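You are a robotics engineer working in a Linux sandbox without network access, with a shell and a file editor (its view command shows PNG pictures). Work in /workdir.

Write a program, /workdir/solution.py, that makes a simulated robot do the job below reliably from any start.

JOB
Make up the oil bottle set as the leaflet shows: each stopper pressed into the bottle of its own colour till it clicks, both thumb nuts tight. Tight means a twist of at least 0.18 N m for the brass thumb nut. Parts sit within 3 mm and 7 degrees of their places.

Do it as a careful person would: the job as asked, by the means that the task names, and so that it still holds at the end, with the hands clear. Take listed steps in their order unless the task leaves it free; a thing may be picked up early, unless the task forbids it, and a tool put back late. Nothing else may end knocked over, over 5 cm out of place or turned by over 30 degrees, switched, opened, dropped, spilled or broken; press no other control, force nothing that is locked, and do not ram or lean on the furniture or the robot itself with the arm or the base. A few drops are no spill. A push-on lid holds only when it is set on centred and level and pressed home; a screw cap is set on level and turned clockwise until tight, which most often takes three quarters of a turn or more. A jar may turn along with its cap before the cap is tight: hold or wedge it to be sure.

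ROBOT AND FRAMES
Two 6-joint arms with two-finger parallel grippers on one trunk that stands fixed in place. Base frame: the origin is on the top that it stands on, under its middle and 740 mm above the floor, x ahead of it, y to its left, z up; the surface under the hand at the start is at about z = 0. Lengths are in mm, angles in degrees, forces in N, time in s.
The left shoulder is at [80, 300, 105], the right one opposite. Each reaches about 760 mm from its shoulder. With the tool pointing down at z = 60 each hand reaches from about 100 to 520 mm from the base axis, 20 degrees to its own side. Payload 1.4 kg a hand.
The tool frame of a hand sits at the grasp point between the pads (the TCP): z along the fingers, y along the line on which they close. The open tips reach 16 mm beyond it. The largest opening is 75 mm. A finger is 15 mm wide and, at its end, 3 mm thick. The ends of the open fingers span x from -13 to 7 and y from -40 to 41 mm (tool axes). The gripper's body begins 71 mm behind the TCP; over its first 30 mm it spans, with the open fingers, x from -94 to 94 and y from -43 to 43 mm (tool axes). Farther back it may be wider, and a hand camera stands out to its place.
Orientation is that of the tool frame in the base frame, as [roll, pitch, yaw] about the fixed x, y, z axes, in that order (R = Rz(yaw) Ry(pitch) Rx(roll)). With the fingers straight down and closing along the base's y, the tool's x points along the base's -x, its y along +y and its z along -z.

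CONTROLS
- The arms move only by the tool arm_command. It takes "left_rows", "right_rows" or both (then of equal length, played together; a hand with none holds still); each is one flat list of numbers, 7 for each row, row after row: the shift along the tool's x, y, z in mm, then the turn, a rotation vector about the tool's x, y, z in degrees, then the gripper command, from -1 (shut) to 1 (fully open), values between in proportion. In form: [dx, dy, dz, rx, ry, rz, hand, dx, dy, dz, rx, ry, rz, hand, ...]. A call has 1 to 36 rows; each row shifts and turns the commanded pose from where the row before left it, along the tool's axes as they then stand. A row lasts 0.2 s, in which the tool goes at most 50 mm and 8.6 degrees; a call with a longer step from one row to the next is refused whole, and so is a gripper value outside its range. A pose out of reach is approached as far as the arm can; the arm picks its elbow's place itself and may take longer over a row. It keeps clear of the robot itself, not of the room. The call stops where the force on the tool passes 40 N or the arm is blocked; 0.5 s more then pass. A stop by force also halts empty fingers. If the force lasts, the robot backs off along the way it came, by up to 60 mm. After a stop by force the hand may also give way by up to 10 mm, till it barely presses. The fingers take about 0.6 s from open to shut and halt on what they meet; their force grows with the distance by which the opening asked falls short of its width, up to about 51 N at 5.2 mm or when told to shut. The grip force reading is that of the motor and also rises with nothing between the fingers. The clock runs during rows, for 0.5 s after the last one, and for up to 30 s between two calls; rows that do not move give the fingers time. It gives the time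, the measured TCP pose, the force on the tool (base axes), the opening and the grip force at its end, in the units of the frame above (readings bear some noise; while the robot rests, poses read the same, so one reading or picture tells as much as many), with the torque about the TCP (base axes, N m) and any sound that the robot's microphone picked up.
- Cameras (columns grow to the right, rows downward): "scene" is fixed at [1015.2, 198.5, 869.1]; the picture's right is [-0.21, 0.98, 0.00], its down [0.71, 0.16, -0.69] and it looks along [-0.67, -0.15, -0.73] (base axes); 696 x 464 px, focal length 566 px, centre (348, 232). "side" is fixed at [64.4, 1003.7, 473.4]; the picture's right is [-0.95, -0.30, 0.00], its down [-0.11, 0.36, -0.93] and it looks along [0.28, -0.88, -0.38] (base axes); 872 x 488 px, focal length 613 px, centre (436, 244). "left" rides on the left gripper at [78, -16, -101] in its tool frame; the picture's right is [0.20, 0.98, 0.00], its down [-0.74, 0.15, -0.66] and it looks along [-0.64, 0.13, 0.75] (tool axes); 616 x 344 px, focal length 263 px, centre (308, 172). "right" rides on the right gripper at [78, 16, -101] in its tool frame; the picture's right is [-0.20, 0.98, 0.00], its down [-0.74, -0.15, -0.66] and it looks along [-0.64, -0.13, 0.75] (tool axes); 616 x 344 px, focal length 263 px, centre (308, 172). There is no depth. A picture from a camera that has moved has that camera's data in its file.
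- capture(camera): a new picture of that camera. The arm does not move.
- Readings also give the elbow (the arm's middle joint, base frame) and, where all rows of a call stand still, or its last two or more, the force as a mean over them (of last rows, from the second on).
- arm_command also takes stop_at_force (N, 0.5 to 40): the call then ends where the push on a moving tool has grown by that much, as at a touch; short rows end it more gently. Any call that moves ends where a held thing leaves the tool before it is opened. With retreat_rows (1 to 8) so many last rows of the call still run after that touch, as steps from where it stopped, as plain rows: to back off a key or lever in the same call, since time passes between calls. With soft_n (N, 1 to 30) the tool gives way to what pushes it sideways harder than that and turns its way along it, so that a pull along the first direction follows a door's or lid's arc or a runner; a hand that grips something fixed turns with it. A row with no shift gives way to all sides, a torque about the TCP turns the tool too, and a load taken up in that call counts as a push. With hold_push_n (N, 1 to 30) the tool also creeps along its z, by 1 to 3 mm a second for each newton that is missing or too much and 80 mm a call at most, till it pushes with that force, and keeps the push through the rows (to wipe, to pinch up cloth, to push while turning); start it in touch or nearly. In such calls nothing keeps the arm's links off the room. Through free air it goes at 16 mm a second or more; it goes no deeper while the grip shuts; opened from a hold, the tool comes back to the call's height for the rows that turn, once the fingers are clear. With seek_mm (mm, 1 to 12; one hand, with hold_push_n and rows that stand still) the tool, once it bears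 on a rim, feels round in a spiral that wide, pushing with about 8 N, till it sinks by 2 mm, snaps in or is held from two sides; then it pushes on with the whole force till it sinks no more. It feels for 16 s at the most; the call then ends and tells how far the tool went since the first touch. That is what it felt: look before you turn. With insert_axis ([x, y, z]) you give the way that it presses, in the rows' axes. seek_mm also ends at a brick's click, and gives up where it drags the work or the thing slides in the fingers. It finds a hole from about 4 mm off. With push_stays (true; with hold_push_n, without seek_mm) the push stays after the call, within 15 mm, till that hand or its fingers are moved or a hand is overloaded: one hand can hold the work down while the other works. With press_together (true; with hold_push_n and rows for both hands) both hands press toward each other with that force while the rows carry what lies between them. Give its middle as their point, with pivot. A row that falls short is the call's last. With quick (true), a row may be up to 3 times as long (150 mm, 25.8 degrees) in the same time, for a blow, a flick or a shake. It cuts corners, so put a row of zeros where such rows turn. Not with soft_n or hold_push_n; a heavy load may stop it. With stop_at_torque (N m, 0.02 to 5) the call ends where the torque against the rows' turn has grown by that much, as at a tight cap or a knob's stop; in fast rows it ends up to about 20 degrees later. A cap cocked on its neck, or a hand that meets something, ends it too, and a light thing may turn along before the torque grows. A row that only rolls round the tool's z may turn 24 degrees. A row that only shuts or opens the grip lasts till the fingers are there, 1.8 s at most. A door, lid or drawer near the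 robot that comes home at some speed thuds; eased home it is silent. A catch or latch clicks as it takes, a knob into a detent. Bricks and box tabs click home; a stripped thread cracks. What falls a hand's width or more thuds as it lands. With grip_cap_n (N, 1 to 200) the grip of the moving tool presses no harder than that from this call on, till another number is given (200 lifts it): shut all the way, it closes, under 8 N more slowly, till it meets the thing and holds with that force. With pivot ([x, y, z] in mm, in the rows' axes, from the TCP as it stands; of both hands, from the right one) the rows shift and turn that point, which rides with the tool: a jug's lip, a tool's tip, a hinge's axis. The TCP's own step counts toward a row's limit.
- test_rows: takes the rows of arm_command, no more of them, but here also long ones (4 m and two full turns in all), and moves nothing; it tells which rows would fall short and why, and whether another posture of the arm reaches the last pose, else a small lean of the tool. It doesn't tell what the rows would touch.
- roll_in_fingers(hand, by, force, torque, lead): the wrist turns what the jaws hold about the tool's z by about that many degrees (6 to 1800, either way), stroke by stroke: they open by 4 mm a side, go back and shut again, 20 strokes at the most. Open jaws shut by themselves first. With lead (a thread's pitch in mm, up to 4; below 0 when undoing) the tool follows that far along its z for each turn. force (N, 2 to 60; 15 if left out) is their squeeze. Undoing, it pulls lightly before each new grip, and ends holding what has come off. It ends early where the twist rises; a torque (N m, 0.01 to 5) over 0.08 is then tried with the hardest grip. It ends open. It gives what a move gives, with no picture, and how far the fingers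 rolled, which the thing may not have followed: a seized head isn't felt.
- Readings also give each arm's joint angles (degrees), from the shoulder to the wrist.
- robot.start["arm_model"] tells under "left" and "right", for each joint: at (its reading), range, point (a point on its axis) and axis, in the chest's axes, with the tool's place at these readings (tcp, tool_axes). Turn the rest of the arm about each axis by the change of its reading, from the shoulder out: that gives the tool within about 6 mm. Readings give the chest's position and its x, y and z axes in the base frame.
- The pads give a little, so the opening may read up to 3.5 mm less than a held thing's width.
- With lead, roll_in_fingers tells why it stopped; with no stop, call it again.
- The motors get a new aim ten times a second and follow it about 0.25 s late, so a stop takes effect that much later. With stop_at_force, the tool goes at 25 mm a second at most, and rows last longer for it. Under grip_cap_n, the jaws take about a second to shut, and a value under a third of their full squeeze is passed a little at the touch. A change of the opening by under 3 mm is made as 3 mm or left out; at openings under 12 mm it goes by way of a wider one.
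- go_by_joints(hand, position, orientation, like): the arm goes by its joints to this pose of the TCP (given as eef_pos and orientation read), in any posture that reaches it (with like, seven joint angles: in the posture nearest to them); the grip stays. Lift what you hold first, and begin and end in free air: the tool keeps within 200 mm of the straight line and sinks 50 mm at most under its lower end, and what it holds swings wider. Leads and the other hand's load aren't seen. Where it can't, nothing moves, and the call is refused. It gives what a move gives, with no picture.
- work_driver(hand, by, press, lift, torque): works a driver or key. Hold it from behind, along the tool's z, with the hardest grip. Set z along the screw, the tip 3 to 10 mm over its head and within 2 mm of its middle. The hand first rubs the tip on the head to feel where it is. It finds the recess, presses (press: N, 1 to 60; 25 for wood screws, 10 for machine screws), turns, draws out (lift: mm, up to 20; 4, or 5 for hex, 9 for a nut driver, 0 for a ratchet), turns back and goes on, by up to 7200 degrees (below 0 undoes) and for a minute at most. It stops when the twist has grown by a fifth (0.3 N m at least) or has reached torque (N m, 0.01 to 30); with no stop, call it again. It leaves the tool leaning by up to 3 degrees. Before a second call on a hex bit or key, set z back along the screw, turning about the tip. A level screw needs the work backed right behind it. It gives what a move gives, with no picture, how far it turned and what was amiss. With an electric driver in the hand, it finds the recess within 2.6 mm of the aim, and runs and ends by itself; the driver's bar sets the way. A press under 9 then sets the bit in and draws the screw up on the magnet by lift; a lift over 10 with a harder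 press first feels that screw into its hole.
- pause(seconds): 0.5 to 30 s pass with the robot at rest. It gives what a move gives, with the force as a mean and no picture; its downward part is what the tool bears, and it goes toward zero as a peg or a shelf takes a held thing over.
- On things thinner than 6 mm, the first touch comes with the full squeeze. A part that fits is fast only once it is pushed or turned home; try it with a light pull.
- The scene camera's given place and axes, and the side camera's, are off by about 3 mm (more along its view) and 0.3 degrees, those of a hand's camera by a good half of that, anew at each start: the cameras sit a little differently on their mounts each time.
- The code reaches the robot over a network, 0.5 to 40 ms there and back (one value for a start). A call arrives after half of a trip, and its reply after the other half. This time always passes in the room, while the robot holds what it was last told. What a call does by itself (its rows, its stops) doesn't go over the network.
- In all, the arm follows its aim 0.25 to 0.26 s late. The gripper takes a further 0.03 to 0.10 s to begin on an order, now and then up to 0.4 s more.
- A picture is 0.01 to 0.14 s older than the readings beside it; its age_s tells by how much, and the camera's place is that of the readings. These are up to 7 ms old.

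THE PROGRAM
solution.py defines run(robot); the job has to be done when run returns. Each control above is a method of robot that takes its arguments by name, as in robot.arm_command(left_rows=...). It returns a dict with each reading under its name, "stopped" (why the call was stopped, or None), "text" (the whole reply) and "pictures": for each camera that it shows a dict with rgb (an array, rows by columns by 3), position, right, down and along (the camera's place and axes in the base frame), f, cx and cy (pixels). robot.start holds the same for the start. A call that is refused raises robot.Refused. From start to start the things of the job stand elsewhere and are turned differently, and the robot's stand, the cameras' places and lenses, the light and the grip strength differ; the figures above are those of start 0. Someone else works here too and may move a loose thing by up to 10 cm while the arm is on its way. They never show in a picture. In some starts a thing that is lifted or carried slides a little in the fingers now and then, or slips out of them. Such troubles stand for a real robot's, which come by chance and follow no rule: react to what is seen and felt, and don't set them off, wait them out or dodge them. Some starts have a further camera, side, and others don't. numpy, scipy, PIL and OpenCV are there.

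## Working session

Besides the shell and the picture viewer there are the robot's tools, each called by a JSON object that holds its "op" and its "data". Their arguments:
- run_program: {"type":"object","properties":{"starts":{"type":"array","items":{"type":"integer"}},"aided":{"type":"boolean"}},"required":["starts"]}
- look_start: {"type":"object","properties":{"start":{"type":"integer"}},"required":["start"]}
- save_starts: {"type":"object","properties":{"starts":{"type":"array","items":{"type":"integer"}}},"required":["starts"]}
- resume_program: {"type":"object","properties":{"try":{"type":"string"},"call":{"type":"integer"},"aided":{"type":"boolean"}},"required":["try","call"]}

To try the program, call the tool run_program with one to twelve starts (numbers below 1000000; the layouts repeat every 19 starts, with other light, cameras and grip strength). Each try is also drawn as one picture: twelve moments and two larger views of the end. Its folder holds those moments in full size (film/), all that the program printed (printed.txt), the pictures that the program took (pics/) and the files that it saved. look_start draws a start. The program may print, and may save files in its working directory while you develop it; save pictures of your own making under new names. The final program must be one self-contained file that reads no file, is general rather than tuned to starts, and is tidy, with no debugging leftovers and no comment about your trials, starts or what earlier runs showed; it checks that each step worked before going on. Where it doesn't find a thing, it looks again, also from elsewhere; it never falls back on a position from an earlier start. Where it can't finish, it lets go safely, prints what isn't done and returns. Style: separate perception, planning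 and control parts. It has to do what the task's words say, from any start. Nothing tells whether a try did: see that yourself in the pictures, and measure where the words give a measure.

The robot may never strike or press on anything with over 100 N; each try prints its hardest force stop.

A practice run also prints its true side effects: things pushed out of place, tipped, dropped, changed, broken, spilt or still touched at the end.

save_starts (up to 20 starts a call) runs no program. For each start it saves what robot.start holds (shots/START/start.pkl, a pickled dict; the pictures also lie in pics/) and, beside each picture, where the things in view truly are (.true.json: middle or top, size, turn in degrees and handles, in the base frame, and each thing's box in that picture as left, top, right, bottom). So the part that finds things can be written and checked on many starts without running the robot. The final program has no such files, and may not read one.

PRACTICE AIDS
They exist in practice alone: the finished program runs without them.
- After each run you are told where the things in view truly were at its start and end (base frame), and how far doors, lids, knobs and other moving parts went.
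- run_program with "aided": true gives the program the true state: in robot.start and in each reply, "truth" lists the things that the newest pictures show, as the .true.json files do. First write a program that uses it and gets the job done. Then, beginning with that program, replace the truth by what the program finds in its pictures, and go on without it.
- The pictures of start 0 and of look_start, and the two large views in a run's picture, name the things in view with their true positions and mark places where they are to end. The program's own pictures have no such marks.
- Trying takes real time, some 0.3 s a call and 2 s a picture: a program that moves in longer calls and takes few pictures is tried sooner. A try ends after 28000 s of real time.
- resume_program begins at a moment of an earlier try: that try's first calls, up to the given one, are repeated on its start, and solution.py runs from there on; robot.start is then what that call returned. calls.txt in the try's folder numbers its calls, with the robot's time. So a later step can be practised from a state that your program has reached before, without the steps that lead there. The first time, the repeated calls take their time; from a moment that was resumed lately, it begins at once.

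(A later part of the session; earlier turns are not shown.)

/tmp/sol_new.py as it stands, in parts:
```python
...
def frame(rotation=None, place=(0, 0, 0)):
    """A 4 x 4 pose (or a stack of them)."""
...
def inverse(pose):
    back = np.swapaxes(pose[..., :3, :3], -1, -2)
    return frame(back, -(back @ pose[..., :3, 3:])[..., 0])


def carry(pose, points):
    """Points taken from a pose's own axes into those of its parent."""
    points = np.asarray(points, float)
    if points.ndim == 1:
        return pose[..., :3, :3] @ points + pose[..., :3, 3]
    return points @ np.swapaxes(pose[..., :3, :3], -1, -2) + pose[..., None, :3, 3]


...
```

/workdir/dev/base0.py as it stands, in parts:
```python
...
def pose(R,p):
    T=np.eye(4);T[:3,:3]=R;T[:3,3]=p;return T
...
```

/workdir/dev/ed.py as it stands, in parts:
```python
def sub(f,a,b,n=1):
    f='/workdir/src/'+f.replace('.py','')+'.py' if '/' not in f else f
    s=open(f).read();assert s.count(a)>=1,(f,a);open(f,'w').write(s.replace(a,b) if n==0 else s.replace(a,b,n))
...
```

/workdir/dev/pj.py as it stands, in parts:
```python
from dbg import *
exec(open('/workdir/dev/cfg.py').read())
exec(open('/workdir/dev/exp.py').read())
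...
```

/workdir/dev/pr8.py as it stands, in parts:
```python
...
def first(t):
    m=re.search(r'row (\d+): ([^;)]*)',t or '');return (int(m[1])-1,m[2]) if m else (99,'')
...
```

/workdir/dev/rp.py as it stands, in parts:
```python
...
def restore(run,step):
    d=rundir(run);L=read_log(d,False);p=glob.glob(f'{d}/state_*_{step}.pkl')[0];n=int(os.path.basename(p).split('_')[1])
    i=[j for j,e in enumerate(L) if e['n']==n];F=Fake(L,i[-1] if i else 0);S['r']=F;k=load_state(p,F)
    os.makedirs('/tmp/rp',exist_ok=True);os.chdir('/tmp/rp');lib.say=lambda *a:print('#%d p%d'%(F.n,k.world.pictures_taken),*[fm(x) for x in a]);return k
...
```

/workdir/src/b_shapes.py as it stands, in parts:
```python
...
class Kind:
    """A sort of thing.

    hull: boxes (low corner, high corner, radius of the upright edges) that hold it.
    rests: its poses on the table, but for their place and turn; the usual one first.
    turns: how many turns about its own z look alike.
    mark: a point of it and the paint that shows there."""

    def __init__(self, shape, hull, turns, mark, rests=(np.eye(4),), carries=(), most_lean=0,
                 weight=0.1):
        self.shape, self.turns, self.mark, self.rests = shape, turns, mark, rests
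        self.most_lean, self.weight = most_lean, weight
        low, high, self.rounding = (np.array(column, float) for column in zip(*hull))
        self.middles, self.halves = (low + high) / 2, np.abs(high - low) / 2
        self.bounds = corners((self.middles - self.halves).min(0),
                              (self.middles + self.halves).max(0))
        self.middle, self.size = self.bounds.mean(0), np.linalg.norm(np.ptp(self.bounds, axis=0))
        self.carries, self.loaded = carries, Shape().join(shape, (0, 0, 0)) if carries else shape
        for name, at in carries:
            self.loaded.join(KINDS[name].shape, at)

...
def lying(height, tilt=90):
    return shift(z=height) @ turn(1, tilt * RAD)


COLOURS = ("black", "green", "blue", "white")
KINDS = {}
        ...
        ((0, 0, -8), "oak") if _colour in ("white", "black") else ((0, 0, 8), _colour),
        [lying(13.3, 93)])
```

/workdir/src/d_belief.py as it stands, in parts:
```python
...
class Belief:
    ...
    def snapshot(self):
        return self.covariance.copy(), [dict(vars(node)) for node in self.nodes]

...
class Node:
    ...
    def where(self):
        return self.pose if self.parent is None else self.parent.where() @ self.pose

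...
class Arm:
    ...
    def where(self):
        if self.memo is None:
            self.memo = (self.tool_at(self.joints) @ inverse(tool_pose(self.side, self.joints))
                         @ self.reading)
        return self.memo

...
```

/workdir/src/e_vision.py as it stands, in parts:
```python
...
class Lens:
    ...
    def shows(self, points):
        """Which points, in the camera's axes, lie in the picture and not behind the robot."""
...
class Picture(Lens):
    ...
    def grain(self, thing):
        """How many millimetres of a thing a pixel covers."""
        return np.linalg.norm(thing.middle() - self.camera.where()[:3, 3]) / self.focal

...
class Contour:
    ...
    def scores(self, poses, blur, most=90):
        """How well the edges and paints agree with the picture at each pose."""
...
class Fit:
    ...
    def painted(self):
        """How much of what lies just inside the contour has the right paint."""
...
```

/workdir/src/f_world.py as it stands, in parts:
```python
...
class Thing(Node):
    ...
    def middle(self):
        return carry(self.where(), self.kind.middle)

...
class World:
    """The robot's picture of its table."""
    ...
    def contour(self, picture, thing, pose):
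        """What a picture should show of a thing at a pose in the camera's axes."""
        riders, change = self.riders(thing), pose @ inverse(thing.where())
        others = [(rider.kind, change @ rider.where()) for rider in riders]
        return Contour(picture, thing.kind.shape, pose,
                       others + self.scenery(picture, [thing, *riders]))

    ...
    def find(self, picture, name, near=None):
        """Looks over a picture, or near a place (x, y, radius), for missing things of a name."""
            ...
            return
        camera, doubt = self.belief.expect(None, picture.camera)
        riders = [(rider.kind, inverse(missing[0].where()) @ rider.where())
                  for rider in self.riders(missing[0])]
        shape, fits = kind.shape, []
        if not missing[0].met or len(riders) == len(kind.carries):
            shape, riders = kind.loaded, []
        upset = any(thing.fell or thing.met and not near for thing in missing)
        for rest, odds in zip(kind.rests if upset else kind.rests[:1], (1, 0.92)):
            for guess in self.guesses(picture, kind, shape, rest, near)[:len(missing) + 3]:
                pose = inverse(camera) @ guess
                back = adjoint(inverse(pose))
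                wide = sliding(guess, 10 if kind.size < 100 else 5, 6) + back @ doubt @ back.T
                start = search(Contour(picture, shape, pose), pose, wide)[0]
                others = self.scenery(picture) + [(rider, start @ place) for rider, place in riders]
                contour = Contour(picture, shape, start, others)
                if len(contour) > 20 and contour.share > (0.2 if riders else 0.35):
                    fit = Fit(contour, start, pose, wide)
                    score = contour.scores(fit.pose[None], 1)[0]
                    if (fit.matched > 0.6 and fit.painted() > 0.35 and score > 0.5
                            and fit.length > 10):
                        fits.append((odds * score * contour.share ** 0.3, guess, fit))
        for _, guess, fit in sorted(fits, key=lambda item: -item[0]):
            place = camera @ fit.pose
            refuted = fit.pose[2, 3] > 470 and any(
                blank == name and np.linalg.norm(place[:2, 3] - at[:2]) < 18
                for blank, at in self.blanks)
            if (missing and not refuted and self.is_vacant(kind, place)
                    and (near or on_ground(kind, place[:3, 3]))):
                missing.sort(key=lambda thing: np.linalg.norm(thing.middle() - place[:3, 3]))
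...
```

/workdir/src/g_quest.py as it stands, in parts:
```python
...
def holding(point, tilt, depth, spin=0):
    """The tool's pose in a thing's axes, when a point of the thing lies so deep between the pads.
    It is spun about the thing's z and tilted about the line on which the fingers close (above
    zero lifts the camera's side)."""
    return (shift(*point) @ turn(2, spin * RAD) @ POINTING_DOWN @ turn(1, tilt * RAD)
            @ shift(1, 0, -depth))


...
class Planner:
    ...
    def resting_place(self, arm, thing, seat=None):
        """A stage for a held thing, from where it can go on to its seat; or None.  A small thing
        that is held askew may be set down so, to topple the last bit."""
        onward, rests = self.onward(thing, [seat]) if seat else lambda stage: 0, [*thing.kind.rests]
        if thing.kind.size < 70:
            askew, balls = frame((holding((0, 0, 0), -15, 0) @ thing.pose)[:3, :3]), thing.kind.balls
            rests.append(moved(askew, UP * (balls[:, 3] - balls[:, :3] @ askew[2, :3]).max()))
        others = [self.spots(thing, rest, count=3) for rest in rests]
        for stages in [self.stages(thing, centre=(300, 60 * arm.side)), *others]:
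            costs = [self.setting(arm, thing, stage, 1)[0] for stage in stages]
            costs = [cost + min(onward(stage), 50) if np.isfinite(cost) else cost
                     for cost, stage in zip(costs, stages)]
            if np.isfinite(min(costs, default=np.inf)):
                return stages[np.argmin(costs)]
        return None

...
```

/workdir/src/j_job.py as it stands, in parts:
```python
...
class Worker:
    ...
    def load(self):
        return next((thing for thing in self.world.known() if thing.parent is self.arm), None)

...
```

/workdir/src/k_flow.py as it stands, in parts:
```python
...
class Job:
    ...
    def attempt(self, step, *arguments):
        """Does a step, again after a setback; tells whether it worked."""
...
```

View /workdir/v/a.jpg

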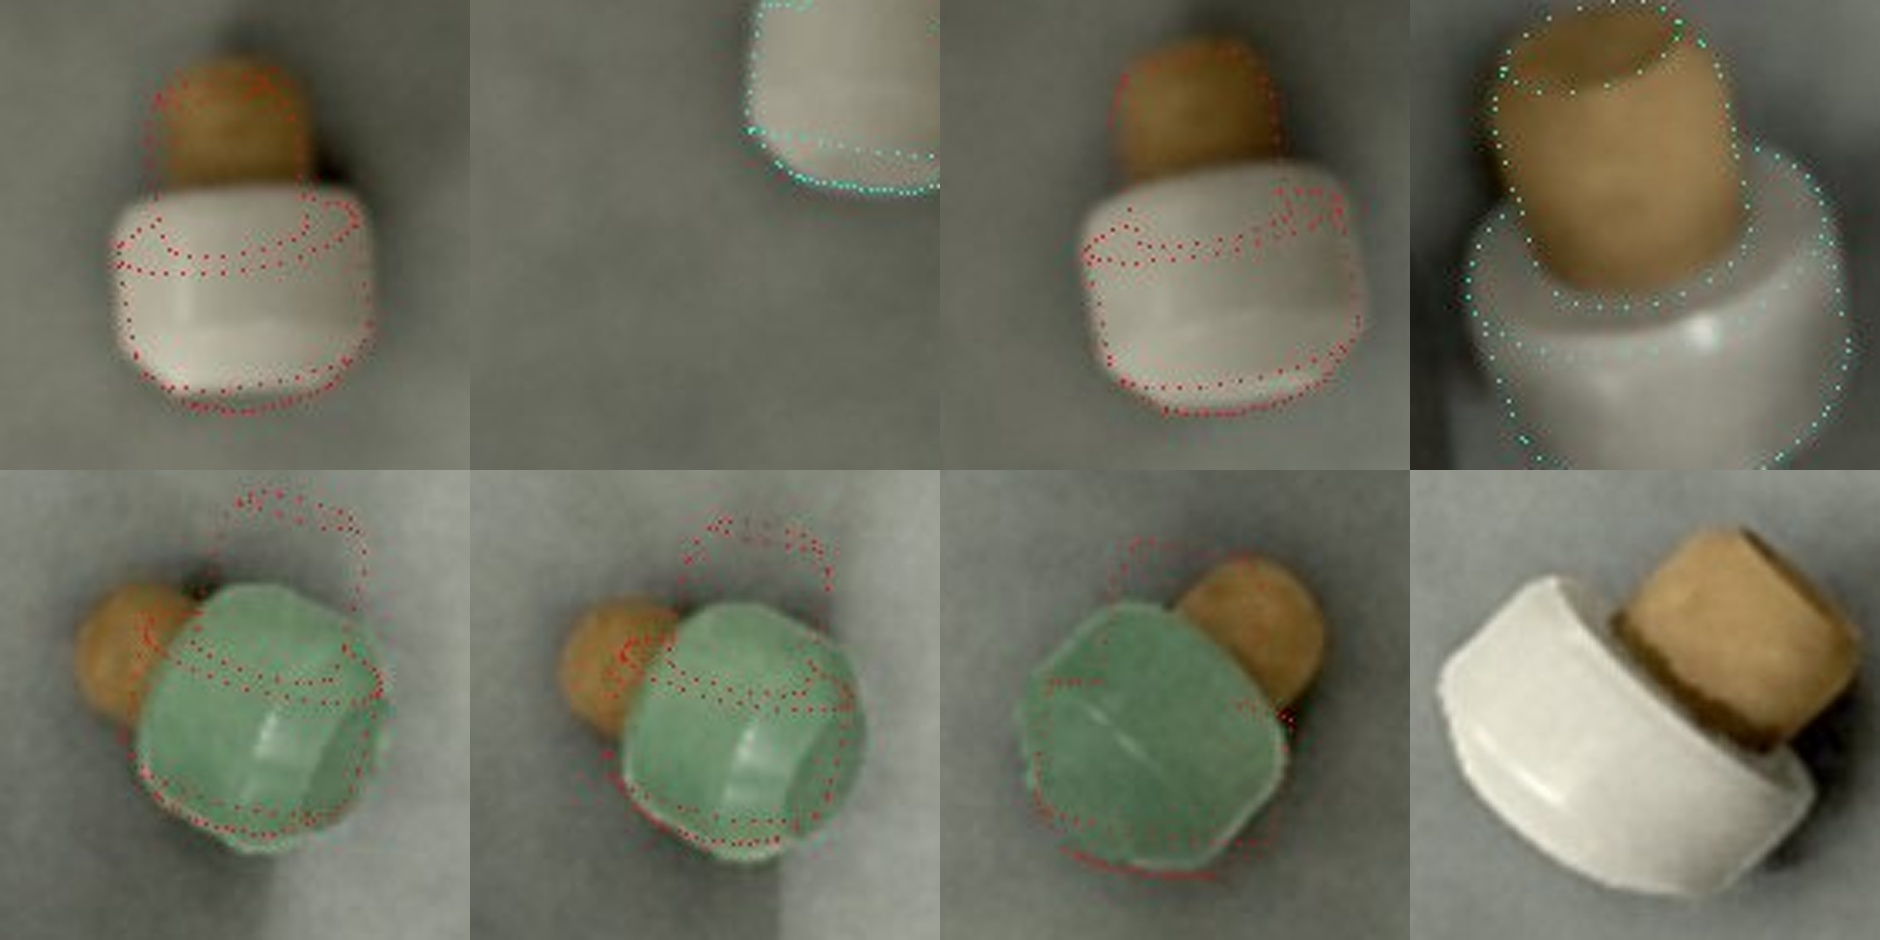

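```bash
cd /workdir && ls shots | tr '\n' ' '; python - <<'E'
import json,glob
f=sorted(glob.glob('/workdir/shots/*/pics/*scene*.true.json'))
print(len(f));d=json.load(open(f[0]));T=d if isinstance(d,list) else d.get('things',d)
print([t for t in T if 'stopper' in t['name']][:1])
import collections
for g in sorted(glob.glob('/workdir/shots/*'),key=lambda s:int(s.split('/')[-1])):
    r={}
    for h in glob.glob(g+'/pics/*.true.json'):
        d=json.load(open(h));T=d if isinstance(d,list) else d.get('things',d)
        for t in T:
            if 'stopper' in t['name']: r[t['name'][:5]]=(t.get('tilt'),(t.get('centre') or t.get('middle'))[2])
    print(g.split('/')[-1],r)
E
grep -n -B6 -A25 "SETBACK" runs/046_start1008/say.txt | cut -c1-170 | head -60
```

```text
0 1 10 11 12 13 14 15 16 17 18 2 3 4 5 6 7 8 9 19
[{'name': 'green stopper', 'centre': [427.0, 482.0, 14.0], 'size': [27.0, 27.0, 34.0], 'yaw': -87.0, 'tilt': 93, 'foot_top_z': [-3.0, 30.0], 'box': [571, 346, 589, 366]}]
0 {'green': (93, 14.0), 'black': (93, 13.0)}
1 {'green': (93, 14.0), 'black': (93, 14.0)}
2 {'green': (93, 13.0), 'black': (93, 14.0)}
3 {'green': (69, 12.0), 'black': (93, 14.0)}
4 {'green': (93, 14.0), 'black': (93, 14.0)}
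5 {'green': (93, 13.0), 'black': (93, 14.0)}
6 {'green': (93, 13.0), 'black': (93, 14.0)}
7 {'green': (93, 14.0), 'black': (93, 14.0)}
8 {'green': (93, 14.0), 'black': (93, 14.0), 'white': (93, 14.0)}
9 {'green': (93, 14.0), 'black': (93, 14.0)}
10 {'green': (93, 14.0), 'black': (93, 14.0), 'white': (93, 14.0)}
11 {'green': (93, 13.0), 'black': (93, 14.0)}
12 {'green': (93, 14.0), 'black': (93, 14.0)}
13 {'green': (93, 13.0), 'black': (93, 14.0)}
14 {'green': (93, 14.0), 'black': (93, 14.0)}
15 {'green': (93, 13.0), 'black': (93, 14.0)}
16 {'green': (93, 13.0), 'black': (93, 13.0)}
17 {'green': (93, 14.0), 'black': (93, 14.0)}
18 {'green': (93, 13.0), 'black': (93, 14.0)}
50-512 #185 p84    miss [-0.4 -0.0 0.5 -0.2 0.3 0.2] F [0.0 -0.6 -1.2]
51-512 #185 p84   down 0.2
52-523 #194 p87 == green bottle right 4.2 to caddy [-29.5 30.0 9.0] hold [11.8 -28.4 43.9 -1.3 -1.3 115.2]
53-530 #201 p90   off [-0.2 -0.2 -0.0] sunk 0.0
54-531 #202 p90 gripped green bottle opening 24.2
55-532 #203 p90 stopped in row 8 (right hand): the held thing left the tool; the commanded pose is now the measured one
56:532 #204 p90 SETBACK the right arm was stopped in row 8 (right hand): the held thing left the tool; the commanded pose is now the measured one
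57-546 #215 p96 verify green bottle [452.7 -259.4 64.0]
58-552 #219 p98 == green bottle right 6.2 to caddy [-29.5 30.0 9.0] hold [-11.8 -28.4 -43.9 -1.3 1.3 115.2]
59-558 #226 p101   off [-0.4 0.4 -0.9] sunk 0.0
60-559 #227 p101 gripped green bottle opening 23.8
61-577 #238 p107    miss [0.6 -0.1 -1.3 -1.6 4.4 80.8] F [1.1 -0.6 -2.1]
62-582 #242 p109    miss [0.1 0.0 -0.5 0.5 -0.1 58.8] F [-0.1 0.6 -2.0]
63-585 #245 p111    miss [0.1 0.3 0.2 -0.6 1.8 43.1] F [1.8 0.5 -1.2]
64-585 #245 p111   gate 54 0 height 43.1
65-590 #249 p113    miss [0.1 0.1 -0.1 0.6 0.8 25.6] F [0.6 0.8 -0.9]
66-590 #249 p113   gate 34 0 height 25.6
67-593 #252 p115    miss [-0.2 -0.3 -0.2 0.3 0.2 0.7] F [0.0 0.6 -1.0]
68-593 #252 p115   down 0.7
69-605 #262 p118 == blue bottle right 1.6 to caddy [29.5 -30.0 9.0] hold [-42.8 5.6 159.8 -0.1 0.0 116.2]
70-611 #270 p121   off [-0.2 0.7 -0.8] sunk 0.0
71-613 #271 p121 gripped blue bottle opening 23.8
72-646 #283 p127    miss [0.1 -0.4 1.6 -1.1 -1.0 76.9] F [0.6 0.5 -1.4]
73-651 #287 p129    miss [0.3 -0.2 0.4 0.5 1.2 58.8] F [-0.6 -0.9 -2.4]
74-655 #290 p131    miss [-0.1 -0.2 0.2 0.3 -1.4 44.4] F [-0.2 -0.3 -2.9]
75-655 #290 p131   gate 54 0 height 44.4
76-661 #294 p133    miss [0.3 -0.2 0.0 0.8 -0.1 25.3] F [-0.3 0.3 -1.6]
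77-661 #294 p133   gate 34 0 height 25.3
78-665 #297 p135    miss [0.3 -0.4 0.3 1.6 -0.2 4.0] F [-0.7 0.5 2.1]
79-665 #297 p135   down 4.0
80-675 #306 p138 == white bottle right 1.2 to caddy [-29.5 -30.0 9.0] hold [-23.5 23.5 87.8 0.0 0.1 116.2]
81-685 #318 p143   off [-0.1 0.4 -0.2] sunk 0.0
```

```bash
cd /workdir && grep -n -B4 -A16 "SETBACK" runs/046_start1004/say.txt | cut -c1-170 | head -60; cat dev/sm.py; for s in 1004 1006 1007 1008 1009 1011; do python dev/sm.py 046_start$s | cut -c1-150 | tail -24; done
```

```text
168-1176 #652 p301   pressed 11 ['snap'] [289.6 -123.9 168.3] [-1.3 1.4 -1.1]
169-1202 #667 p307 search ['white stopper']
170-1207 #670 p308 search ['white stopper']
171-1211 #673 p309 search ['white stopper']
172:1214 #675 p310 SETBACK no way found to take the next part to its place
173-1233 #688 p317 == white stopper right 12.1 to white bottle [0.0 0.0 128.0] hold [105.6 13.9 -130.4 -5.5 -1.5 10.2]
174-1241 #697 p320   off [-1.1 0.5 2.8] sunk 3.0
175-1242 #698 p320 gripped white stopper opening 25.5
176-1260 #709 p326    miss [0.1 0.6 -0.2 -0.4 0.3 37.8] F [0.3 0.4 -0.3]
177-1265 #713 p328    miss [0.0 0.3 -0.3 1.0 -0.2 19.1] F [0.0 -0.2 0.2]
178-1270 #716 p330    miss [-0.5 -0.2 0.1 0.2 0.4 5.0] F [-0.7 1.0 0.5]
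179-1270 #716 p330   gate 16 0 height 5.0
180-1274 #719 p332    miss [0.4 -1.1 0.5 -0.3 0.3 3.3] F [-1.6 -2.3 2.9]
181-1274 #719 p332   down 3.3
182-1279 #720 p332   pressed 11 [] [291.2 -50.2 150.7] [-2.0 0.5 0.7]
183-1284 #721 p332 heard: snap
184-1284 #721 p332   pressed 15 ['snap'] [291.6 -50.8 149.0] [-0.4 0.4 -0.5]
185-1294 #730 p335 == handle left 1.4 to caddy [0.0 0.0 184.2] hold [61.6 -0.0 169.1 5.3 -0.0 11.7]
186-1299 #738 p338   off [0.6 -0.7 0.3] sunk 0.0
187-1300 #739 p338 gripped handle opening 20.9
188-1318 #750 p344    miss [0.2 0.2 0.1 1.0 -1.4 49.0] F [-0.3 0.3 -1.5]
"""short summary of runs: sm.py RUN"""
import sys,glob,re
for d in sorted(glob.glob('/workdir/runs/'+sys.argv[1]+'*')):
    out=[];last=''
    for l in open(d+'/say.txt'):
        t=l.split(None,3);m=t[3].strip() if len(t)>3 else ''
        if m.startswith('== fasten'): out.append('F'+m.split()[-3][0].upper()+m.split()[-1].split('.')[0])
        elif m.startswith('=='):
            x=re.match(r'== (.*) (left|right) ([\d.]+) to (\w+)',m);out.append('| '+''.join(w[:3] for w in x[1].split())+x[2][0].upper()+('>' if x[4]=='None' else ''))
        elif m.startswith('gate'):
            x=m.split()
            if float(x[4])>=float(x[1])-4: out.append('b')
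        elif m.startswith('pressed') and 'snap' in m: out.append('s'+m.split()[1])
        elif m.startswith('released'): out.append('unseen(%s)'%t[2])
        elif m.startswith('SETBACK'): out.append('{%s%s %s}'%(t[1],t[2],m[8:]))
        elif m.startswith(('heard: t','heard: c','search','stand')) or 'out of reach' in m: out.append('<%s %s>'%(t[1],'cut:'+re.sub(r'.*?row \d+: ','',m)[:40] if 'out of reach' in m else m[:70]))
        if last.startswith('twist') and not m.startswith('twist'): out.append('T'+last.split()[3])
        last=m
    print(d.split('/')[-1],t[0]+'s',' '.join(out))
046_start1004 2657s | paldivL | paldivL | dardivL | blabotR | grebotR | blubotR | whibotR | colR | colR b | colR | colR | blastoL s23 | grestoL> | gre
046_start1006 2778s <#22 search ['black stopper']> <#24 search ['black stopper']> <#27 search ['black stopper']> <#30 search ['black stopper']> <#32 s
046_start1007 2258s <#17 search ['black stopper']> <#19 search ['black stopper']> <#21 search ['black stopper']> <#24 stand [290.0 -80.0 -0.0] 160.0> 
046_start1008 2325s <#19 stand [290.0 -20.0 -0.0] 90.0> | grebotR> | cadR> | paldivL | dardivL | blabotR | grebotR {#204p90 the right arm was stopped 
046_start1009 2243s <#24 stand [210.0 -0.0 0.0] -50.00000000000001> | cadL> | paldivL | dardivL | blabotR | grebotR | blubotR | whibotR | colL | colR 
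046_start1011 2313s <#20 stand [210.0 -20.0 0.0] -50.00000000000001> | colR> | cadR> | paldivL | dardivL | blabotR | grebotL | blubotL | whibotR | col
```

```bash
cd /workdir && cat src/d_belief.py | sed -n 1,125p
```

```text
# ======================================================================
# Perception: what is known about the arms, the cameras and the things
# ======================================================================
class Belief:
    """One Kalman filter over the errors of all poses."""

    def __init__(self):
        self.covariance = np.zeros((0, 0))
        self.nodes = []

    def enrol(self, node, covariance):
        start = len(self.covariance)
        self.covariance = block_diag(self.covariance, covariance)
        self.nodes.append(node)
        return slice(start, len(self.covariance))

    def between(self, first, second):
        """The second node's pose in the first's axes (None: the room's), and its derivative."""
        pose, change = second.locate()
        if first is None:
            return pose, change
        base, base_change = first.locate()
        pose = inverse(base) @ pose
        return pose, change - adjoint(inverse(pose)) @ base_change

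    def expect(self, first, second):
        """The second node's pose in the first's axes, and its covariance."""
        pose, change = self.between(first, second)
        return pose, change @ self.covariance @ change.T

    def observe(self, first, second, pose, information, pull=np.zeros(6)):
        """Takes in a measured pose of the second node in the first's axes.  A step x from
        that pose costs x information x / 2 - pull x."""
        total = np.zeros(len(self.covariance))
        for _ in range(3):
            now, change = self.between(first, second)
            shared = self.covariance @ change.T
            gain = shared @ np.linalg.inv(np.eye(6) + information @ change @ shared)
            step = gain @ (pull - information @ (step_between(pose, now) - change @ total)) - total
            total += step
            for node in self.nodes:
                node.correct(step[node.slot])
            if np.abs(change @ step)[:3].max() < 0.3 * RAD:
                break
        self.covariance -= gain @ information @ shared.T
        self.covariance = (self.covariance + self.covariance.T) / 2

    def snapshot(self):
        return self.covariance.copy(), [dict(vars(node)) for node in self.nodes]

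    def restore(self, snapshot):
        self.covariance = snapshot[0].copy()
        for node, state in zip(self.nodes, snapshot[1]):
            vars(node).update(state)

    def loosen(self, node, covariance):
        self.covariance[node.slot, node.slot] += covariance

    def reset(self, node, parent, pose, covariance):
        node.parent, node.pose = parent, pose
        self.covariance[node.slot] = self.covariance[:, node.slot] = 0
        self.loosen(node, covariance)

    def recast(self, node, change):
        """Moves a node's own axes by a pose."""
        node.pose, back = node.pose @ change, adjoint(inverse(change))
        self.covariance[node.slot] = back @ self.covariance[node.slot]
        self.covariance[:, node.slot] = self.covariance[:, node.slot] @ back.T
        node.freedom = back @ node.freedom @ back.T

    def hand_over(self, node, parent):
        """From now on the node rides on this parent."""
        node.pose, change = self.between(parent, node)
        node.parent = parent
        self.covariance[node.slot] = change @ self.covariance
        self.covariance[:, node.slot] = self.covariance @ change.T


class Node:
    """A pose in the filter.  It rides on its parent, or stands in the room."""

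    def __init__(self, belief, parent, pose, covariance):
        self.belief, self.parent, self.pose = belief, parent, pose
        self.slot = belief.enrol(self, covariance)

    def locate(self):
        """The pose in the room, and its derivative by the filter's state."""
        if self.parent is None:
            pose, change = self.pose, np.zeros((6, len(self.belief.covariance)))
        else:
            pose, change = self.parent.locate()
            pose, change = pose @ self.pose, adjoint(inverse(self.pose)) @ change
        change[:, self.slot] += np.eye(6)
        return pose, change

    def where(self):
        return self.pose if self.parent is None else self.parent.where() @ self.pose

    def correct(self, step):
        if step.any():
            self.pose = nudged(self.pose, step)


class Arm:
    """An arm's readings, and by how much its tool truly lies off them.

    The errors are, six of each: the joints' zeros, their sag under weight, the base's pose, the
    joints' slack (which changes as they move) and the tool's slack.  The readings are about right
    for the tool's place in the middle of its reach, so the base's shift offsets the zeros there."""

    MIDDLE = np.array([0, 20, -8, -12, 0, 0]) * RAD
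    ZERO = np.array([1.5, 1.0, 0.7, 3.0, 2.5, 2.5]) * RAD
    SAG = np.array([0, 0.06, 0.11, 0.26, 0.7, 0]) * RAD
    BASE = np.array([0, -0.8 * RAD, 0, 0, 0, 2.5])
    SLACK = np.r_[np.array([0.1, 0.1, 0.1, 0.15, 0.2, 0.25]) * RAD, [0.05 * RAD] * 3, [0.7] * 3]

    def __init__(self, belief, name, readings):
        self.belief, self.name, self.side = belief, name, SIDES[name]
        self.errors, offsets = np.r_[np.zeros(6), self.SAG, self.BASE, np.zeros(12)], np.eye(30)
        offsets[15:18, :6] = -(tool_pose(self.side, self.MIDDLE)[:3, :3]
                               @ joint_effects(self.side, self.MIDDLE)[3:])
        self.prior = offsets @ block_diag(np.diag(np.r_[self.ZERO, 0.6 * self.SAG] ** 2),
                                          spread(0.35, 3), np.diag(self.SLACK ** 2)) @ offsets.T
        self.slot = belief.enrol(self, self.prior)
        self.joints = self.memo = None
```

```bash
cd /workdir && python - <<'E'
import sys;sys.path.insert(0,'dev')
from ed import *
sub('src/b_shapes.py','[lying(13.3, 93)])','[lying(13.3, 93), lying(12.2, 69)])')
sub('src/b_shapes.py','''    rests: its poses on the table, but for their place and turn; the usual one first.
''','''    rests: its poses on the table, but for their place and turn; the commonest first.
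    usual: those of its rests that it takes without having been upset.
''')
sub('src/b_shapes.py','''        self.most_lean, self.weight = most_lean, weight
''','''        self.usual = [rest for rest in rests if rest[2, :3] @ rests[0][2, :3] > 0.8]
        self.most_lean, self.weight = most_lean, weight
''')
sub('src/f_world.py','zip(kind.rests if upset else kind.rests[:1], (1, 0.92))','zip(kind.rests if upset else kind.usual, (1, 0.92))')
E
cat > /tmp/t11.py <<'E'
"""replay with one rest; at chosen pictures try both rests"""
import sys;sys.path.insert(0,'/workdir/dev')
from rp import *
run,step,names,last=sys.argv[1],sys.argv[2],sys.argv[3].split(','),int(sys.argv[4])
K=[KINDS[c+' stopper'] for c in COLOURS];R=K[0].rests
def rests(r):
    for x in K: x.rests=x.usual=r
rests(R[:1])
k=restore(run,step);w=k.world;lib.say=lambda *a:None
_F=lib.Fit;last_fit=[]
_admit=World.admit
def trial(p):
    for name in names:
        t=w[name]
        if not t.met or not p.shows(carry(inverse(p.camera.where()),t.middle()[None]))[0] or t.parent: continue
        g=p.grain(t);out=''
        for r in R:
            b=w.belief.snapshot();rests([r]);t.found=False
            def admit(s,th,guess,pic,fit):
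                nonlocal out
                c=fit.contour;T=pic.camera.where()@fit.pose
                out+=' m %.2f sc %.2f pt %.2f sh %.2f yaw %4.0f'%(fit.matched,c.scores(fit.pose[None],1)[0],fit.painted(),c.share,np.degrees(np.arctan2(T[1,2],T[0,2])))
            World.admit=admit;n=len(out);w.find(p,name,(*t.middle()[:2],25));World.admit=_admit
            out+=(' '*42 if n==len(out) else '')+' |';w.belief.restore(b)
        rests(R[:1]);print('p%d %-6s g %.1f'%(w.pictures_taken,name[:5],g),out,flush=True)
_look=World.look
def look(s,names,*f,**kw):
    if s.pictures_taken>=last: raise SystemExit
    r=_look(s,names,*f,**kw)
    for p in s.pictures[:1]: trial(p)
    return r
World.look=look
if step=='s': k.attempt(k.place_caddy)
else: k.attempt(k.complete,k.seats[int(step)])
E
(python /tmp/t11.py 046_start1010 11 "green stopper,white stopper,blue stopper" 271 > /tmp/a.txt 2>&1 &) ; python /tmp/t11.py 046_start1005 13 "white stopper" 346 2>&1 | tail -70; sleep 45; cat /tmp/a.txt | tail -70
```

```text
p314 white  g 1.3                                            |                                           |
p316 white  g 1.2  m 0.71 sc 1.02 pt 0.73 sh 1.00 yaw  155 | m 0.93 sc 1.38 pt 0.90 sh 1.00 yaw  150 |
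p317 white  g 0.7                                            | m 0.81 sc 1.23 pt 0.85 sh 1.00 yaw  151 |
Setback: the white stopper isn't where it was
p322 white  g 1.7                                            |                                           |
p324 white  g 1.3                                            |                                           |
p325 white  g 1.3                                            |                                           |
p326 white  g 1.2                                            | m 0.84 sc 1.31 pt 0.88 sh 1.00 yaw  150 |
p327 white  g 1.6                                            |                                           |
p331 white  g 1.5                                            |                                           |
Setback: the caddy or the white stopper can't be found
p334 white  g 1.9                                            |                                           |
p335 white  g 1.9                                            |                                           |
p338 white  g 1.7                                            |                                           |
p340 white  g 1.1  m 0.62 sc 0.96 pt 0.39 sh 1.00 yaw  145 | m 0.96 sc 1.34 pt 0.73 sh 1.00 yaw  150 |
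p341 white  g 0.8  m 0.62 sc 0.99 pt 0.73 sh 1.00 yaw  150 | m 0.83 sc 1.24 pt 0.91 sh 1.00 yaw  150 |
p342 white  g 0.7                                            | m 0.76 sc 1.16 pt 0.91 sh 1.00 yaw  150 |
p345 white  g 0.7                                            | m 0.76 sc 1.16 pt 0.91 sh 1.00 yaw  149 |
Setback: the white stopper isn't where it was
p240 green  g 1.9                                            |                                           |
p240 white  g 1.7                                            |                                           |
p240 blue   g 1.6  m 0.95 sc 1.46 pt 0.86 sh 1.00 yaw  180 | m 0.95 sc 1.39 pt 0.92 sh 1.00 yaw -117 |
p241 green  g 2.0                                            | m 0.88 sc 1.16 pt 0.99 sh 1.00 yaw -120 |
p242 green  g 1.9                                            |                                           |
p242 white  g 1.8                                            |                                           |
p242 blue   g 1.6  m 0.96 sc 1.46 pt 0.84 sh 1.00 yaw  180 | m 0.91 sc 1.43 pt 0.92 sh 1.00 yaw -117 |
p243 blue   g 1.4  m 1.00 sc 1.47 pt 0.96 sh 0.68 yaw -127 | m 0.96 sc 1.44 pt 0.96 sh 0.68 yaw  -90 |
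p248 green  g 2.2                                            |                                           |
p248 white  g 2.0                                            |                                           |
p248 blue   g 1.8  m 0.99 sc 1.44 pt 0.80 sh 1.00 yaw  180 | m 0.91 sc 1.51 pt 0.98 sh 1.00 yaw -129 |
p249 white  g 1.4  m 0.96 sc 1.33 pt 0.68 sh 1.00 yaw  167 | m 0.88 sc 1.36 pt 0.92 sh 1.00 yaw  146 |
Setback: the caddy or the green stopper can't be found
p250 green  g 1.9                                            |                                           |
p250 white  g 2.1  m 0.81 sc 0.88 pt 0.76 sh 1.00 yaw  162 | m 0.96 sc 1.22 pt 0.89 sh 1.00 yaw -179 |
p250 blue   g 2.5  m 0.83 sc 0.87 pt 0.60 sh 1.00 yaw  168 | m 0.88 sc 0.95 pt 0.58 sh 1.00 yaw -133 |
p251 green  g 2.2                                            |                                           |
p251 white  g 2.0  m 0.90 sc 1.06 pt 0.78 sh 0.86 yaw  168 |                                           |
p251 blue   g 1.5  m 0.98 sc 1.41 pt 0.77 sh 1.00 yaw  179 | m 0.96 sc 1.48 pt 0.99 sh 1.00 yaw  113 |
p252 green  g 1.9                                            |                                           |
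p252 white  g 2.1  m 0.79 sc 0.90 pt 0.77 sh 1.00 yaw  162 | m 0.84 sc 1.22 pt 0.85 sh 1.00 yaw  179 |
p252 blue   g 2.5  m 0.84 sc 0.89 pt 0.65 sh 1.00 yaw  168 | m 0.88 sc 0.93 pt 0.58 sh 1.00 yaw -132 |
p253 green  g 2.2                                            |                                           |
p253 white  g 2.0  m 0.89 sc 0.96 pt 0.71 sh 0.86 yaw  168 |                                           |
p253 blue   g 1.5  m 0.97 sc 1.43 pt 0.77 sh 1.00 yaw  180 | m 0.96 sc 1.49 pt 0.99 sh 1.00 yaw  116 |
p254 white  g 2.2  m 0.90 sc 1.30 pt 0.44 sh 1.00 yaw  169 |                                           |
p254 blue   g 2.1  m 0.97 sc 1.38 pt 0.78 sh 1.00 yaw -180 |                                           |
p256 white  g 1.2  m 0.98 sc 1.43 pt 0.87 sh 0.62 yaw  166 |                                           |
p256 blue   g 1.6  m 0.84 sc 1.18 pt 0.81 sh 1.00 yaw  177 | m 0.76 sc 1.08 pt 0.71 sh 1.00 yaw -155 |
p257 green  g 1.5                                            | m 0.85 sc 1.16 pt 1.00 sh 1.00 yaw  158 |
p257 white  g 1.4  m 0.85 sc 1.27 pt 0.69 sh 1.00 yaw  167 |                                           |
p258 green  g 1.9                                            | m 0.95 sc 1.23 pt 1.00 sh 1.00 yaw  152 |
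p258 white  g 1.7                                            |                                           |
p258 blue   g 1.4  m 0.94 sc 1.46 pt 0.87 sh 1.00 yaw  180 | m 0.92 sc 1.33 pt 0.92 sh 1.00 yaw -118 |
p259 green  g 1.6  m 0.88 sc 1.24 pt 0.99 sh 0.47 yaw   50 | m 0.91 sc 1.26 pt 0.99 sh 0.59 yaw   75 |
p259 white  g 1.5  m 0.91 sc 1.36 pt 0.68 sh 1.00 yaw  168 | m 0.88 sc 1.31 pt 0.95 sh 1.00 yaw  179 |
p259 blue   g 1.5  m 0.82 sc 1.38 pt 0.84 sh 1.00 yaw -180 | m 0.65 sc 1.04 pt 0.76 sh 1.00 yaw -163 |
p260 green  g 0.7                                            | m 0.93 sc 1.38 pt 0.85 sh 1.00 yaw  170 |
p260 white  g 1.0  m 0.92 sc 1.31 pt 0.88 sh 0.81 yaw  170 | m 0.62 sc 1.06 pt 0.87 sh 0.65 yaw  167 |
Setback: the green stopper isn't where it was
p261 green  g 1.9                                            |                                           |
p262 green  g 2.2                                            |                                           |
p262 white  g 2.0  m 0.90 sc 1.06 pt 0.79 sh 0.85 yaw  169 |                                           |
p262 blue   g 1.5  m 0.98 sc 1.43 pt 0.77 sh 1.00 yaw  180 | m 0.96 sc 1.49 pt 0.99 sh 1.00 yaw  115 |
p263 green  g 1.9                                            |                                           |
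p263 white  g 2.1  m 0.80 sc 0.92 pt 0.79 sh 1.00 yaw  161 | m 0.83 sc 1.24 pt 0.89 sh 1.00 yaw  176 |
p263 blue   g 2.5  m 0.86 sc 0.89 pt 0.58 sh 1.00 yaw  169 | m 0.86 sc 0.90 pt 0.62 sh 1.00 yaw -129 |
p264 green  g 2.2                                            |                                           |
p264 white  g 2.0  m 0.92 sc 1.02 pt 0.78 sh 0.84 yaw  168 |                                           |
p264 blue   g 1.5  m 0.98 sc 1.45 pt 0.80 sh 1.00 yaw -180 | m 0.94 sc 1.49 pt 0.99 sh 1.00 yaw  117 |
p265 white  g 2.2  m 0.92 sc 1.28 pt 0.43 sh 1.00 yaw  172 | m 1.00 sc 1.42 pt 0.97 sh 1.00 yaw -179 |
p265 blue   g 2.1  m 0.99 sc 1.40 pt 0.78 sh 1.00 yaw  180 |                                           |
p267 green  g 1.7                                            | m 0.98 sc 1.31 pt 1.00 sh 1.00 yaw  160 |
p267 white  g 1.6  m 0.94 sc 1.30 pt 0.63 sh 1.00 yaw  165 | m 0.97 sc 1.34 pt 0.93 sh 1.00 yaw  173 |
p268 green  g 1.6                                            | m 0.92 sc 1.20 pt 1.00 sh 1.00 yaw  173 |
p268 white  g 1.5  m 0.89 sc 1.17 pt 0.66 sh 1.00 yaw  166 | m 0.92 sc 1.22 pt 0.91 sh 1.00 yaw  179 |
p269 white  g 1.5  m 0.96 sc 1.44 pt 0.87 sh 1.00 yaw  168 | m 0.80 sc 1.18 pt 0.40 sh 1.00 yaw  174 |
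p270 green  g 0.8                                            | m 0.96 sc 1.42 pt 0.84 sh 1.00 yaw  169 |
Setback: the green stopper isn't where it was
p271 green  g 1.9                                            |                                           |
```

```bash
cd /workdir && python - <<'E'
import sys;sys.path.insert(0,'dev')
from ed import *
sub('src/f_world.py','kind.usual, (1, 0.92))','kind.usual, (1, 0.85))')
sub('src/f_world.py','fits.append((odds * score * contour.share ** 0.3, guess, fit))','fits.append((odds * score * fit.matched * contour.share ** 0.3, guess, fit))')
sub('src/g_quest.py','''            askew, balls = frame((holding((0, 0, 0), -15, 0) @ thing.pose)[:3, :3]), thing.kind.balls
''','''            askew, balls = frame(holding(UP, -15, 0)[:3, :3] @ thing.pose[:3, :3]), thing.kind.balls
''')
E
awk 'length>100 {print FILENAME": "FNR": "$0}' src/*.py | cut -c1-120; python dev/sm.py 046_ | fold -w 220
```

```text
src/f_world.py: 284:             say("reorient", arm.name, [(thing.name, fit and round(fit.matched, 2)) for thing, fit i
src/h_control.py: 53:             say(*[line for line in reply["text"].split("\n") if "heard" in line or "stopped" in li
src/k_flow.py: 91:                 say("==", thing.name, worker.arm.name, "%.1f" % move.cost, "to", move.seat.support an
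046_start1004 2657s | paldivL | paldivL | dardivL | blabotR | grebotR | blubotR | whibotR | colR | colR b | colR | colR | blastoL s23 | grestoL> | grestoL s11 | blustoL> | blustoL s11 <#667 search ['white stopper']> <#67
0 search ['white stopper']> <#673 search ['white stopper']> {#675p310 no way found to take the next part to its place} | whistoR s15 | hanL | nutR FL125 | nutL T0.38 FR119 T0.12 T0.54
046_start1005 1537s <#22 stand [270.0 -80.0 -0.0] 20.0> {#24p10 the green bottle isn't where it was} <#34 stand [270.0 -80.0 -0.0] 20.0> | grebotR> | whistoR> | cadR> | paldivR | dardivR {#190p84 the black bottle isn't w
here it was} <#200 search ['black bottle', 'white stopper']> | blabotR | grebotR | blubotR | whibotR | colR | colR | colR | colR | blastoL s23 | grestoR s19 | blustoR s19 <#673 search ['white stopper']> <#676 search ['wh
ite stopper']> <#678 search ['white stopper']> {#685p317 the white stopper isn't where it was} <#696 search ['white stopper']> <#699 search ['white stopper']> <#701 search ['white stopper']> <#703 search ['white stopper'
]> <#705 search ['white stopper']> <#707 search ['white stopper']> <#709 search ['white stopper']> <#712 search ['white stopper']> <#715 search ['white stopper']> <#718 search ['white stopper']> {#721p333 the caddy or th
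e white stopper can't be found} <#731 search ['white stopper']> | whistoR {#744p345 the white stopper isn't where it was} <#756 search ['white stopper']> <#759 search ['white stopper']> {#764p354 the white stopper isn't 
where it was} <#774 search ['white stopper']> <#777 search ['white stopper']> <#779 search ['white stopper']> <#781 search ['white stopper']> {#786p365 the white stopper isn't where it was} <#796 search ['white stopper']
> <#799 search ['white stopper']> <#801 search ['white stopper']> <#803 search ['white stopper']> <#805 search ['white stopper']> <#807 search ['white stopper']> {#812p378 the white stopper isn't where it was} <#823 sear
ch ['white stopper']> <#826 search ['white stopper']> <#828 search ['white stopper']> <#830 search ['white stopper']> <#832 search ['white stopper']> {#837p390 the white stopper isn't where it was}
046_start1006 2778s <#22 search ['black stopper']> <#24 search ['black stopper']> <#27 search ['black stopper']> <#30 search ['black stopper']> <#32 stand [290.0 -40.0 0.0] -20.000000000000014> | cadR> | paldivL | dardiv
L | blabotL | grebotL | blubotR | whibotR | colL | colR | colR | colR | blastoR s19 | grestoL s19 | blustoR s15 | whistoL s19 | hanL | nutL FR125 T0.08 T0.26 | nutL T0.35 FR125 T0.36
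046_start1007 2258s <#17 search ['black stopper']> <#19 search ['black stopper']> <#21 search ['black stopper']> <#24 stand [290.0 -80.0 -0.0] 160.0> | cadL> | paldivL | dardivL | blabotR b b b b b b | grebotR | blubotR 
| whibotR | colR | colR | colR | colL | blastoL> | blastoL s19 | grestoL s19 | blustoL s15 | whistoL s19 | hanL | nutR FR125 | nutL T0.38 FR125 T0.41
046_start1008 2325s <#19 stand [290.0 -20.0 -0.0] 90.0> | grebotR> | cadR> | paldivL | dardivL | blabotR | grebotR {#204p90 the right arm was stopped in row 8 (right hand): the held thing left the tool; the commanded pos
e is now the measured one} | grebotR | blubotR | whibotR | colR | colR | colR | colR | blastoL s11 | grestoL s19 | blustoL s11 | whistoL s15 | hanL | nutL FL125 | nutL T0.37 b FR115 T0.34
046_start1009 2243s <#24 stand [210.0 -0.0 0.0] -50.00000000000001> | cadL> | paldivL | dardivL | blabotR | grebotR | blubotR | whibotR | colL | colR | colR | colR | blastoL s23 | grestoL s15 | blustoL s19 | whistoL s15 
| hanL | nutL FL119 | nutL T0.32 FL110 T0.30
046_start1010 1251s <#25 search ['black stopper', 'green stopper']> <#28 search ['black stopper', 'green stopper']> <#31 search ['black stopper', 'green stopper']> <#34 search ['black stopper', 'green stopper']> <#36 sea
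rch ['black stopper', 'green stopper']> <#39 search ['black stopper', 'green stopper']> <#42 search ['black stopper', 'green stopper']> <#44 search ['black stopper', 'green stopper']> <#47 search ['black stopper', 'green
 stopper']> <#50 search ['green stopper']> <#53 search ['green stopper']> <#55 search ['green stopper']> | paldivL | dardivL | blabotR | grebotL | blubotR | whibotL | colR | colL | colR | colR | blastoL s15 <#518 search 
['green stopper']> <#522 search ['green stopper']> <#525 search ['green stopper']> <#528 search ['green stopper']> <#530 search ['green stopper']> <#533 search ['green stopper']> <#536 search ['green stopper']> <#539 sea
rch ['green stopper']> <#542 search ['green stopper']> <#545 search ['green stopper', 'white stopper']> {#547p249 the caddy or the green stopper can't be found} <#557 search ['green stopper']> <#560 search ['green stoppe
r']> <#562 search ['green stopper']> <#564 search ['green stopper']> {#568p260 the green stopper isn't where it was} <#578 search ['green stopper']> <#581 search ['green stopper']> <#583 search ['green stopper']> {#587p2
70 the green stopper isn't where it was} <#597 search ['green stopper']> <#600 search ['green stopper']> <#602 search ['green stopper']> <#604 search ['green stopper']> <#606 search ['green stopper']> <#608 search ['gree
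n stopper']> <#610 search ['green stopper']> <#612 search ['green stopper']> <#614 search ['green stopper']> <#616 search ['green stopper']> {#618p286 the caddy or the green stopper can't be found} <#628 search ['green s
topper']> {#633p294 the green stopper isn't where it was} <#644 search ['green stopper']> <#647 search ['green stopper']> <#649 search ['green stopper']> <#651 search ['green stopper']> {#655p305 the green stopper isn't 
where it was} <#665 search ['green stopper']> <#668 search ['green stopper']> <#670 search ['green stopper']> <#672 search ['green stopper']> <#674 search ['green stopper']> <#676 search ['green stopper']> <#678 search [
'green stopper']> <#680 search ['green stopper']> <#683 search ['green stopper']> <#686 search ['green stopper']> {#688p321 the caddy or the green stopper can't be found}
046_start1011 2313s <#20 stand [210.0 -20.0 0.0] -50.00000000000001> | colR> | cadR> | paldivL | dardivL | blabotR | grebotL | blubotL | whibotR | colR | colR | colR b | colR | blastoL s15 | grestoL s23 | blustoL s19 | w
histoL s15 | hanL | nutL FL119 | nutL T0.31 FL115 T0.35
```

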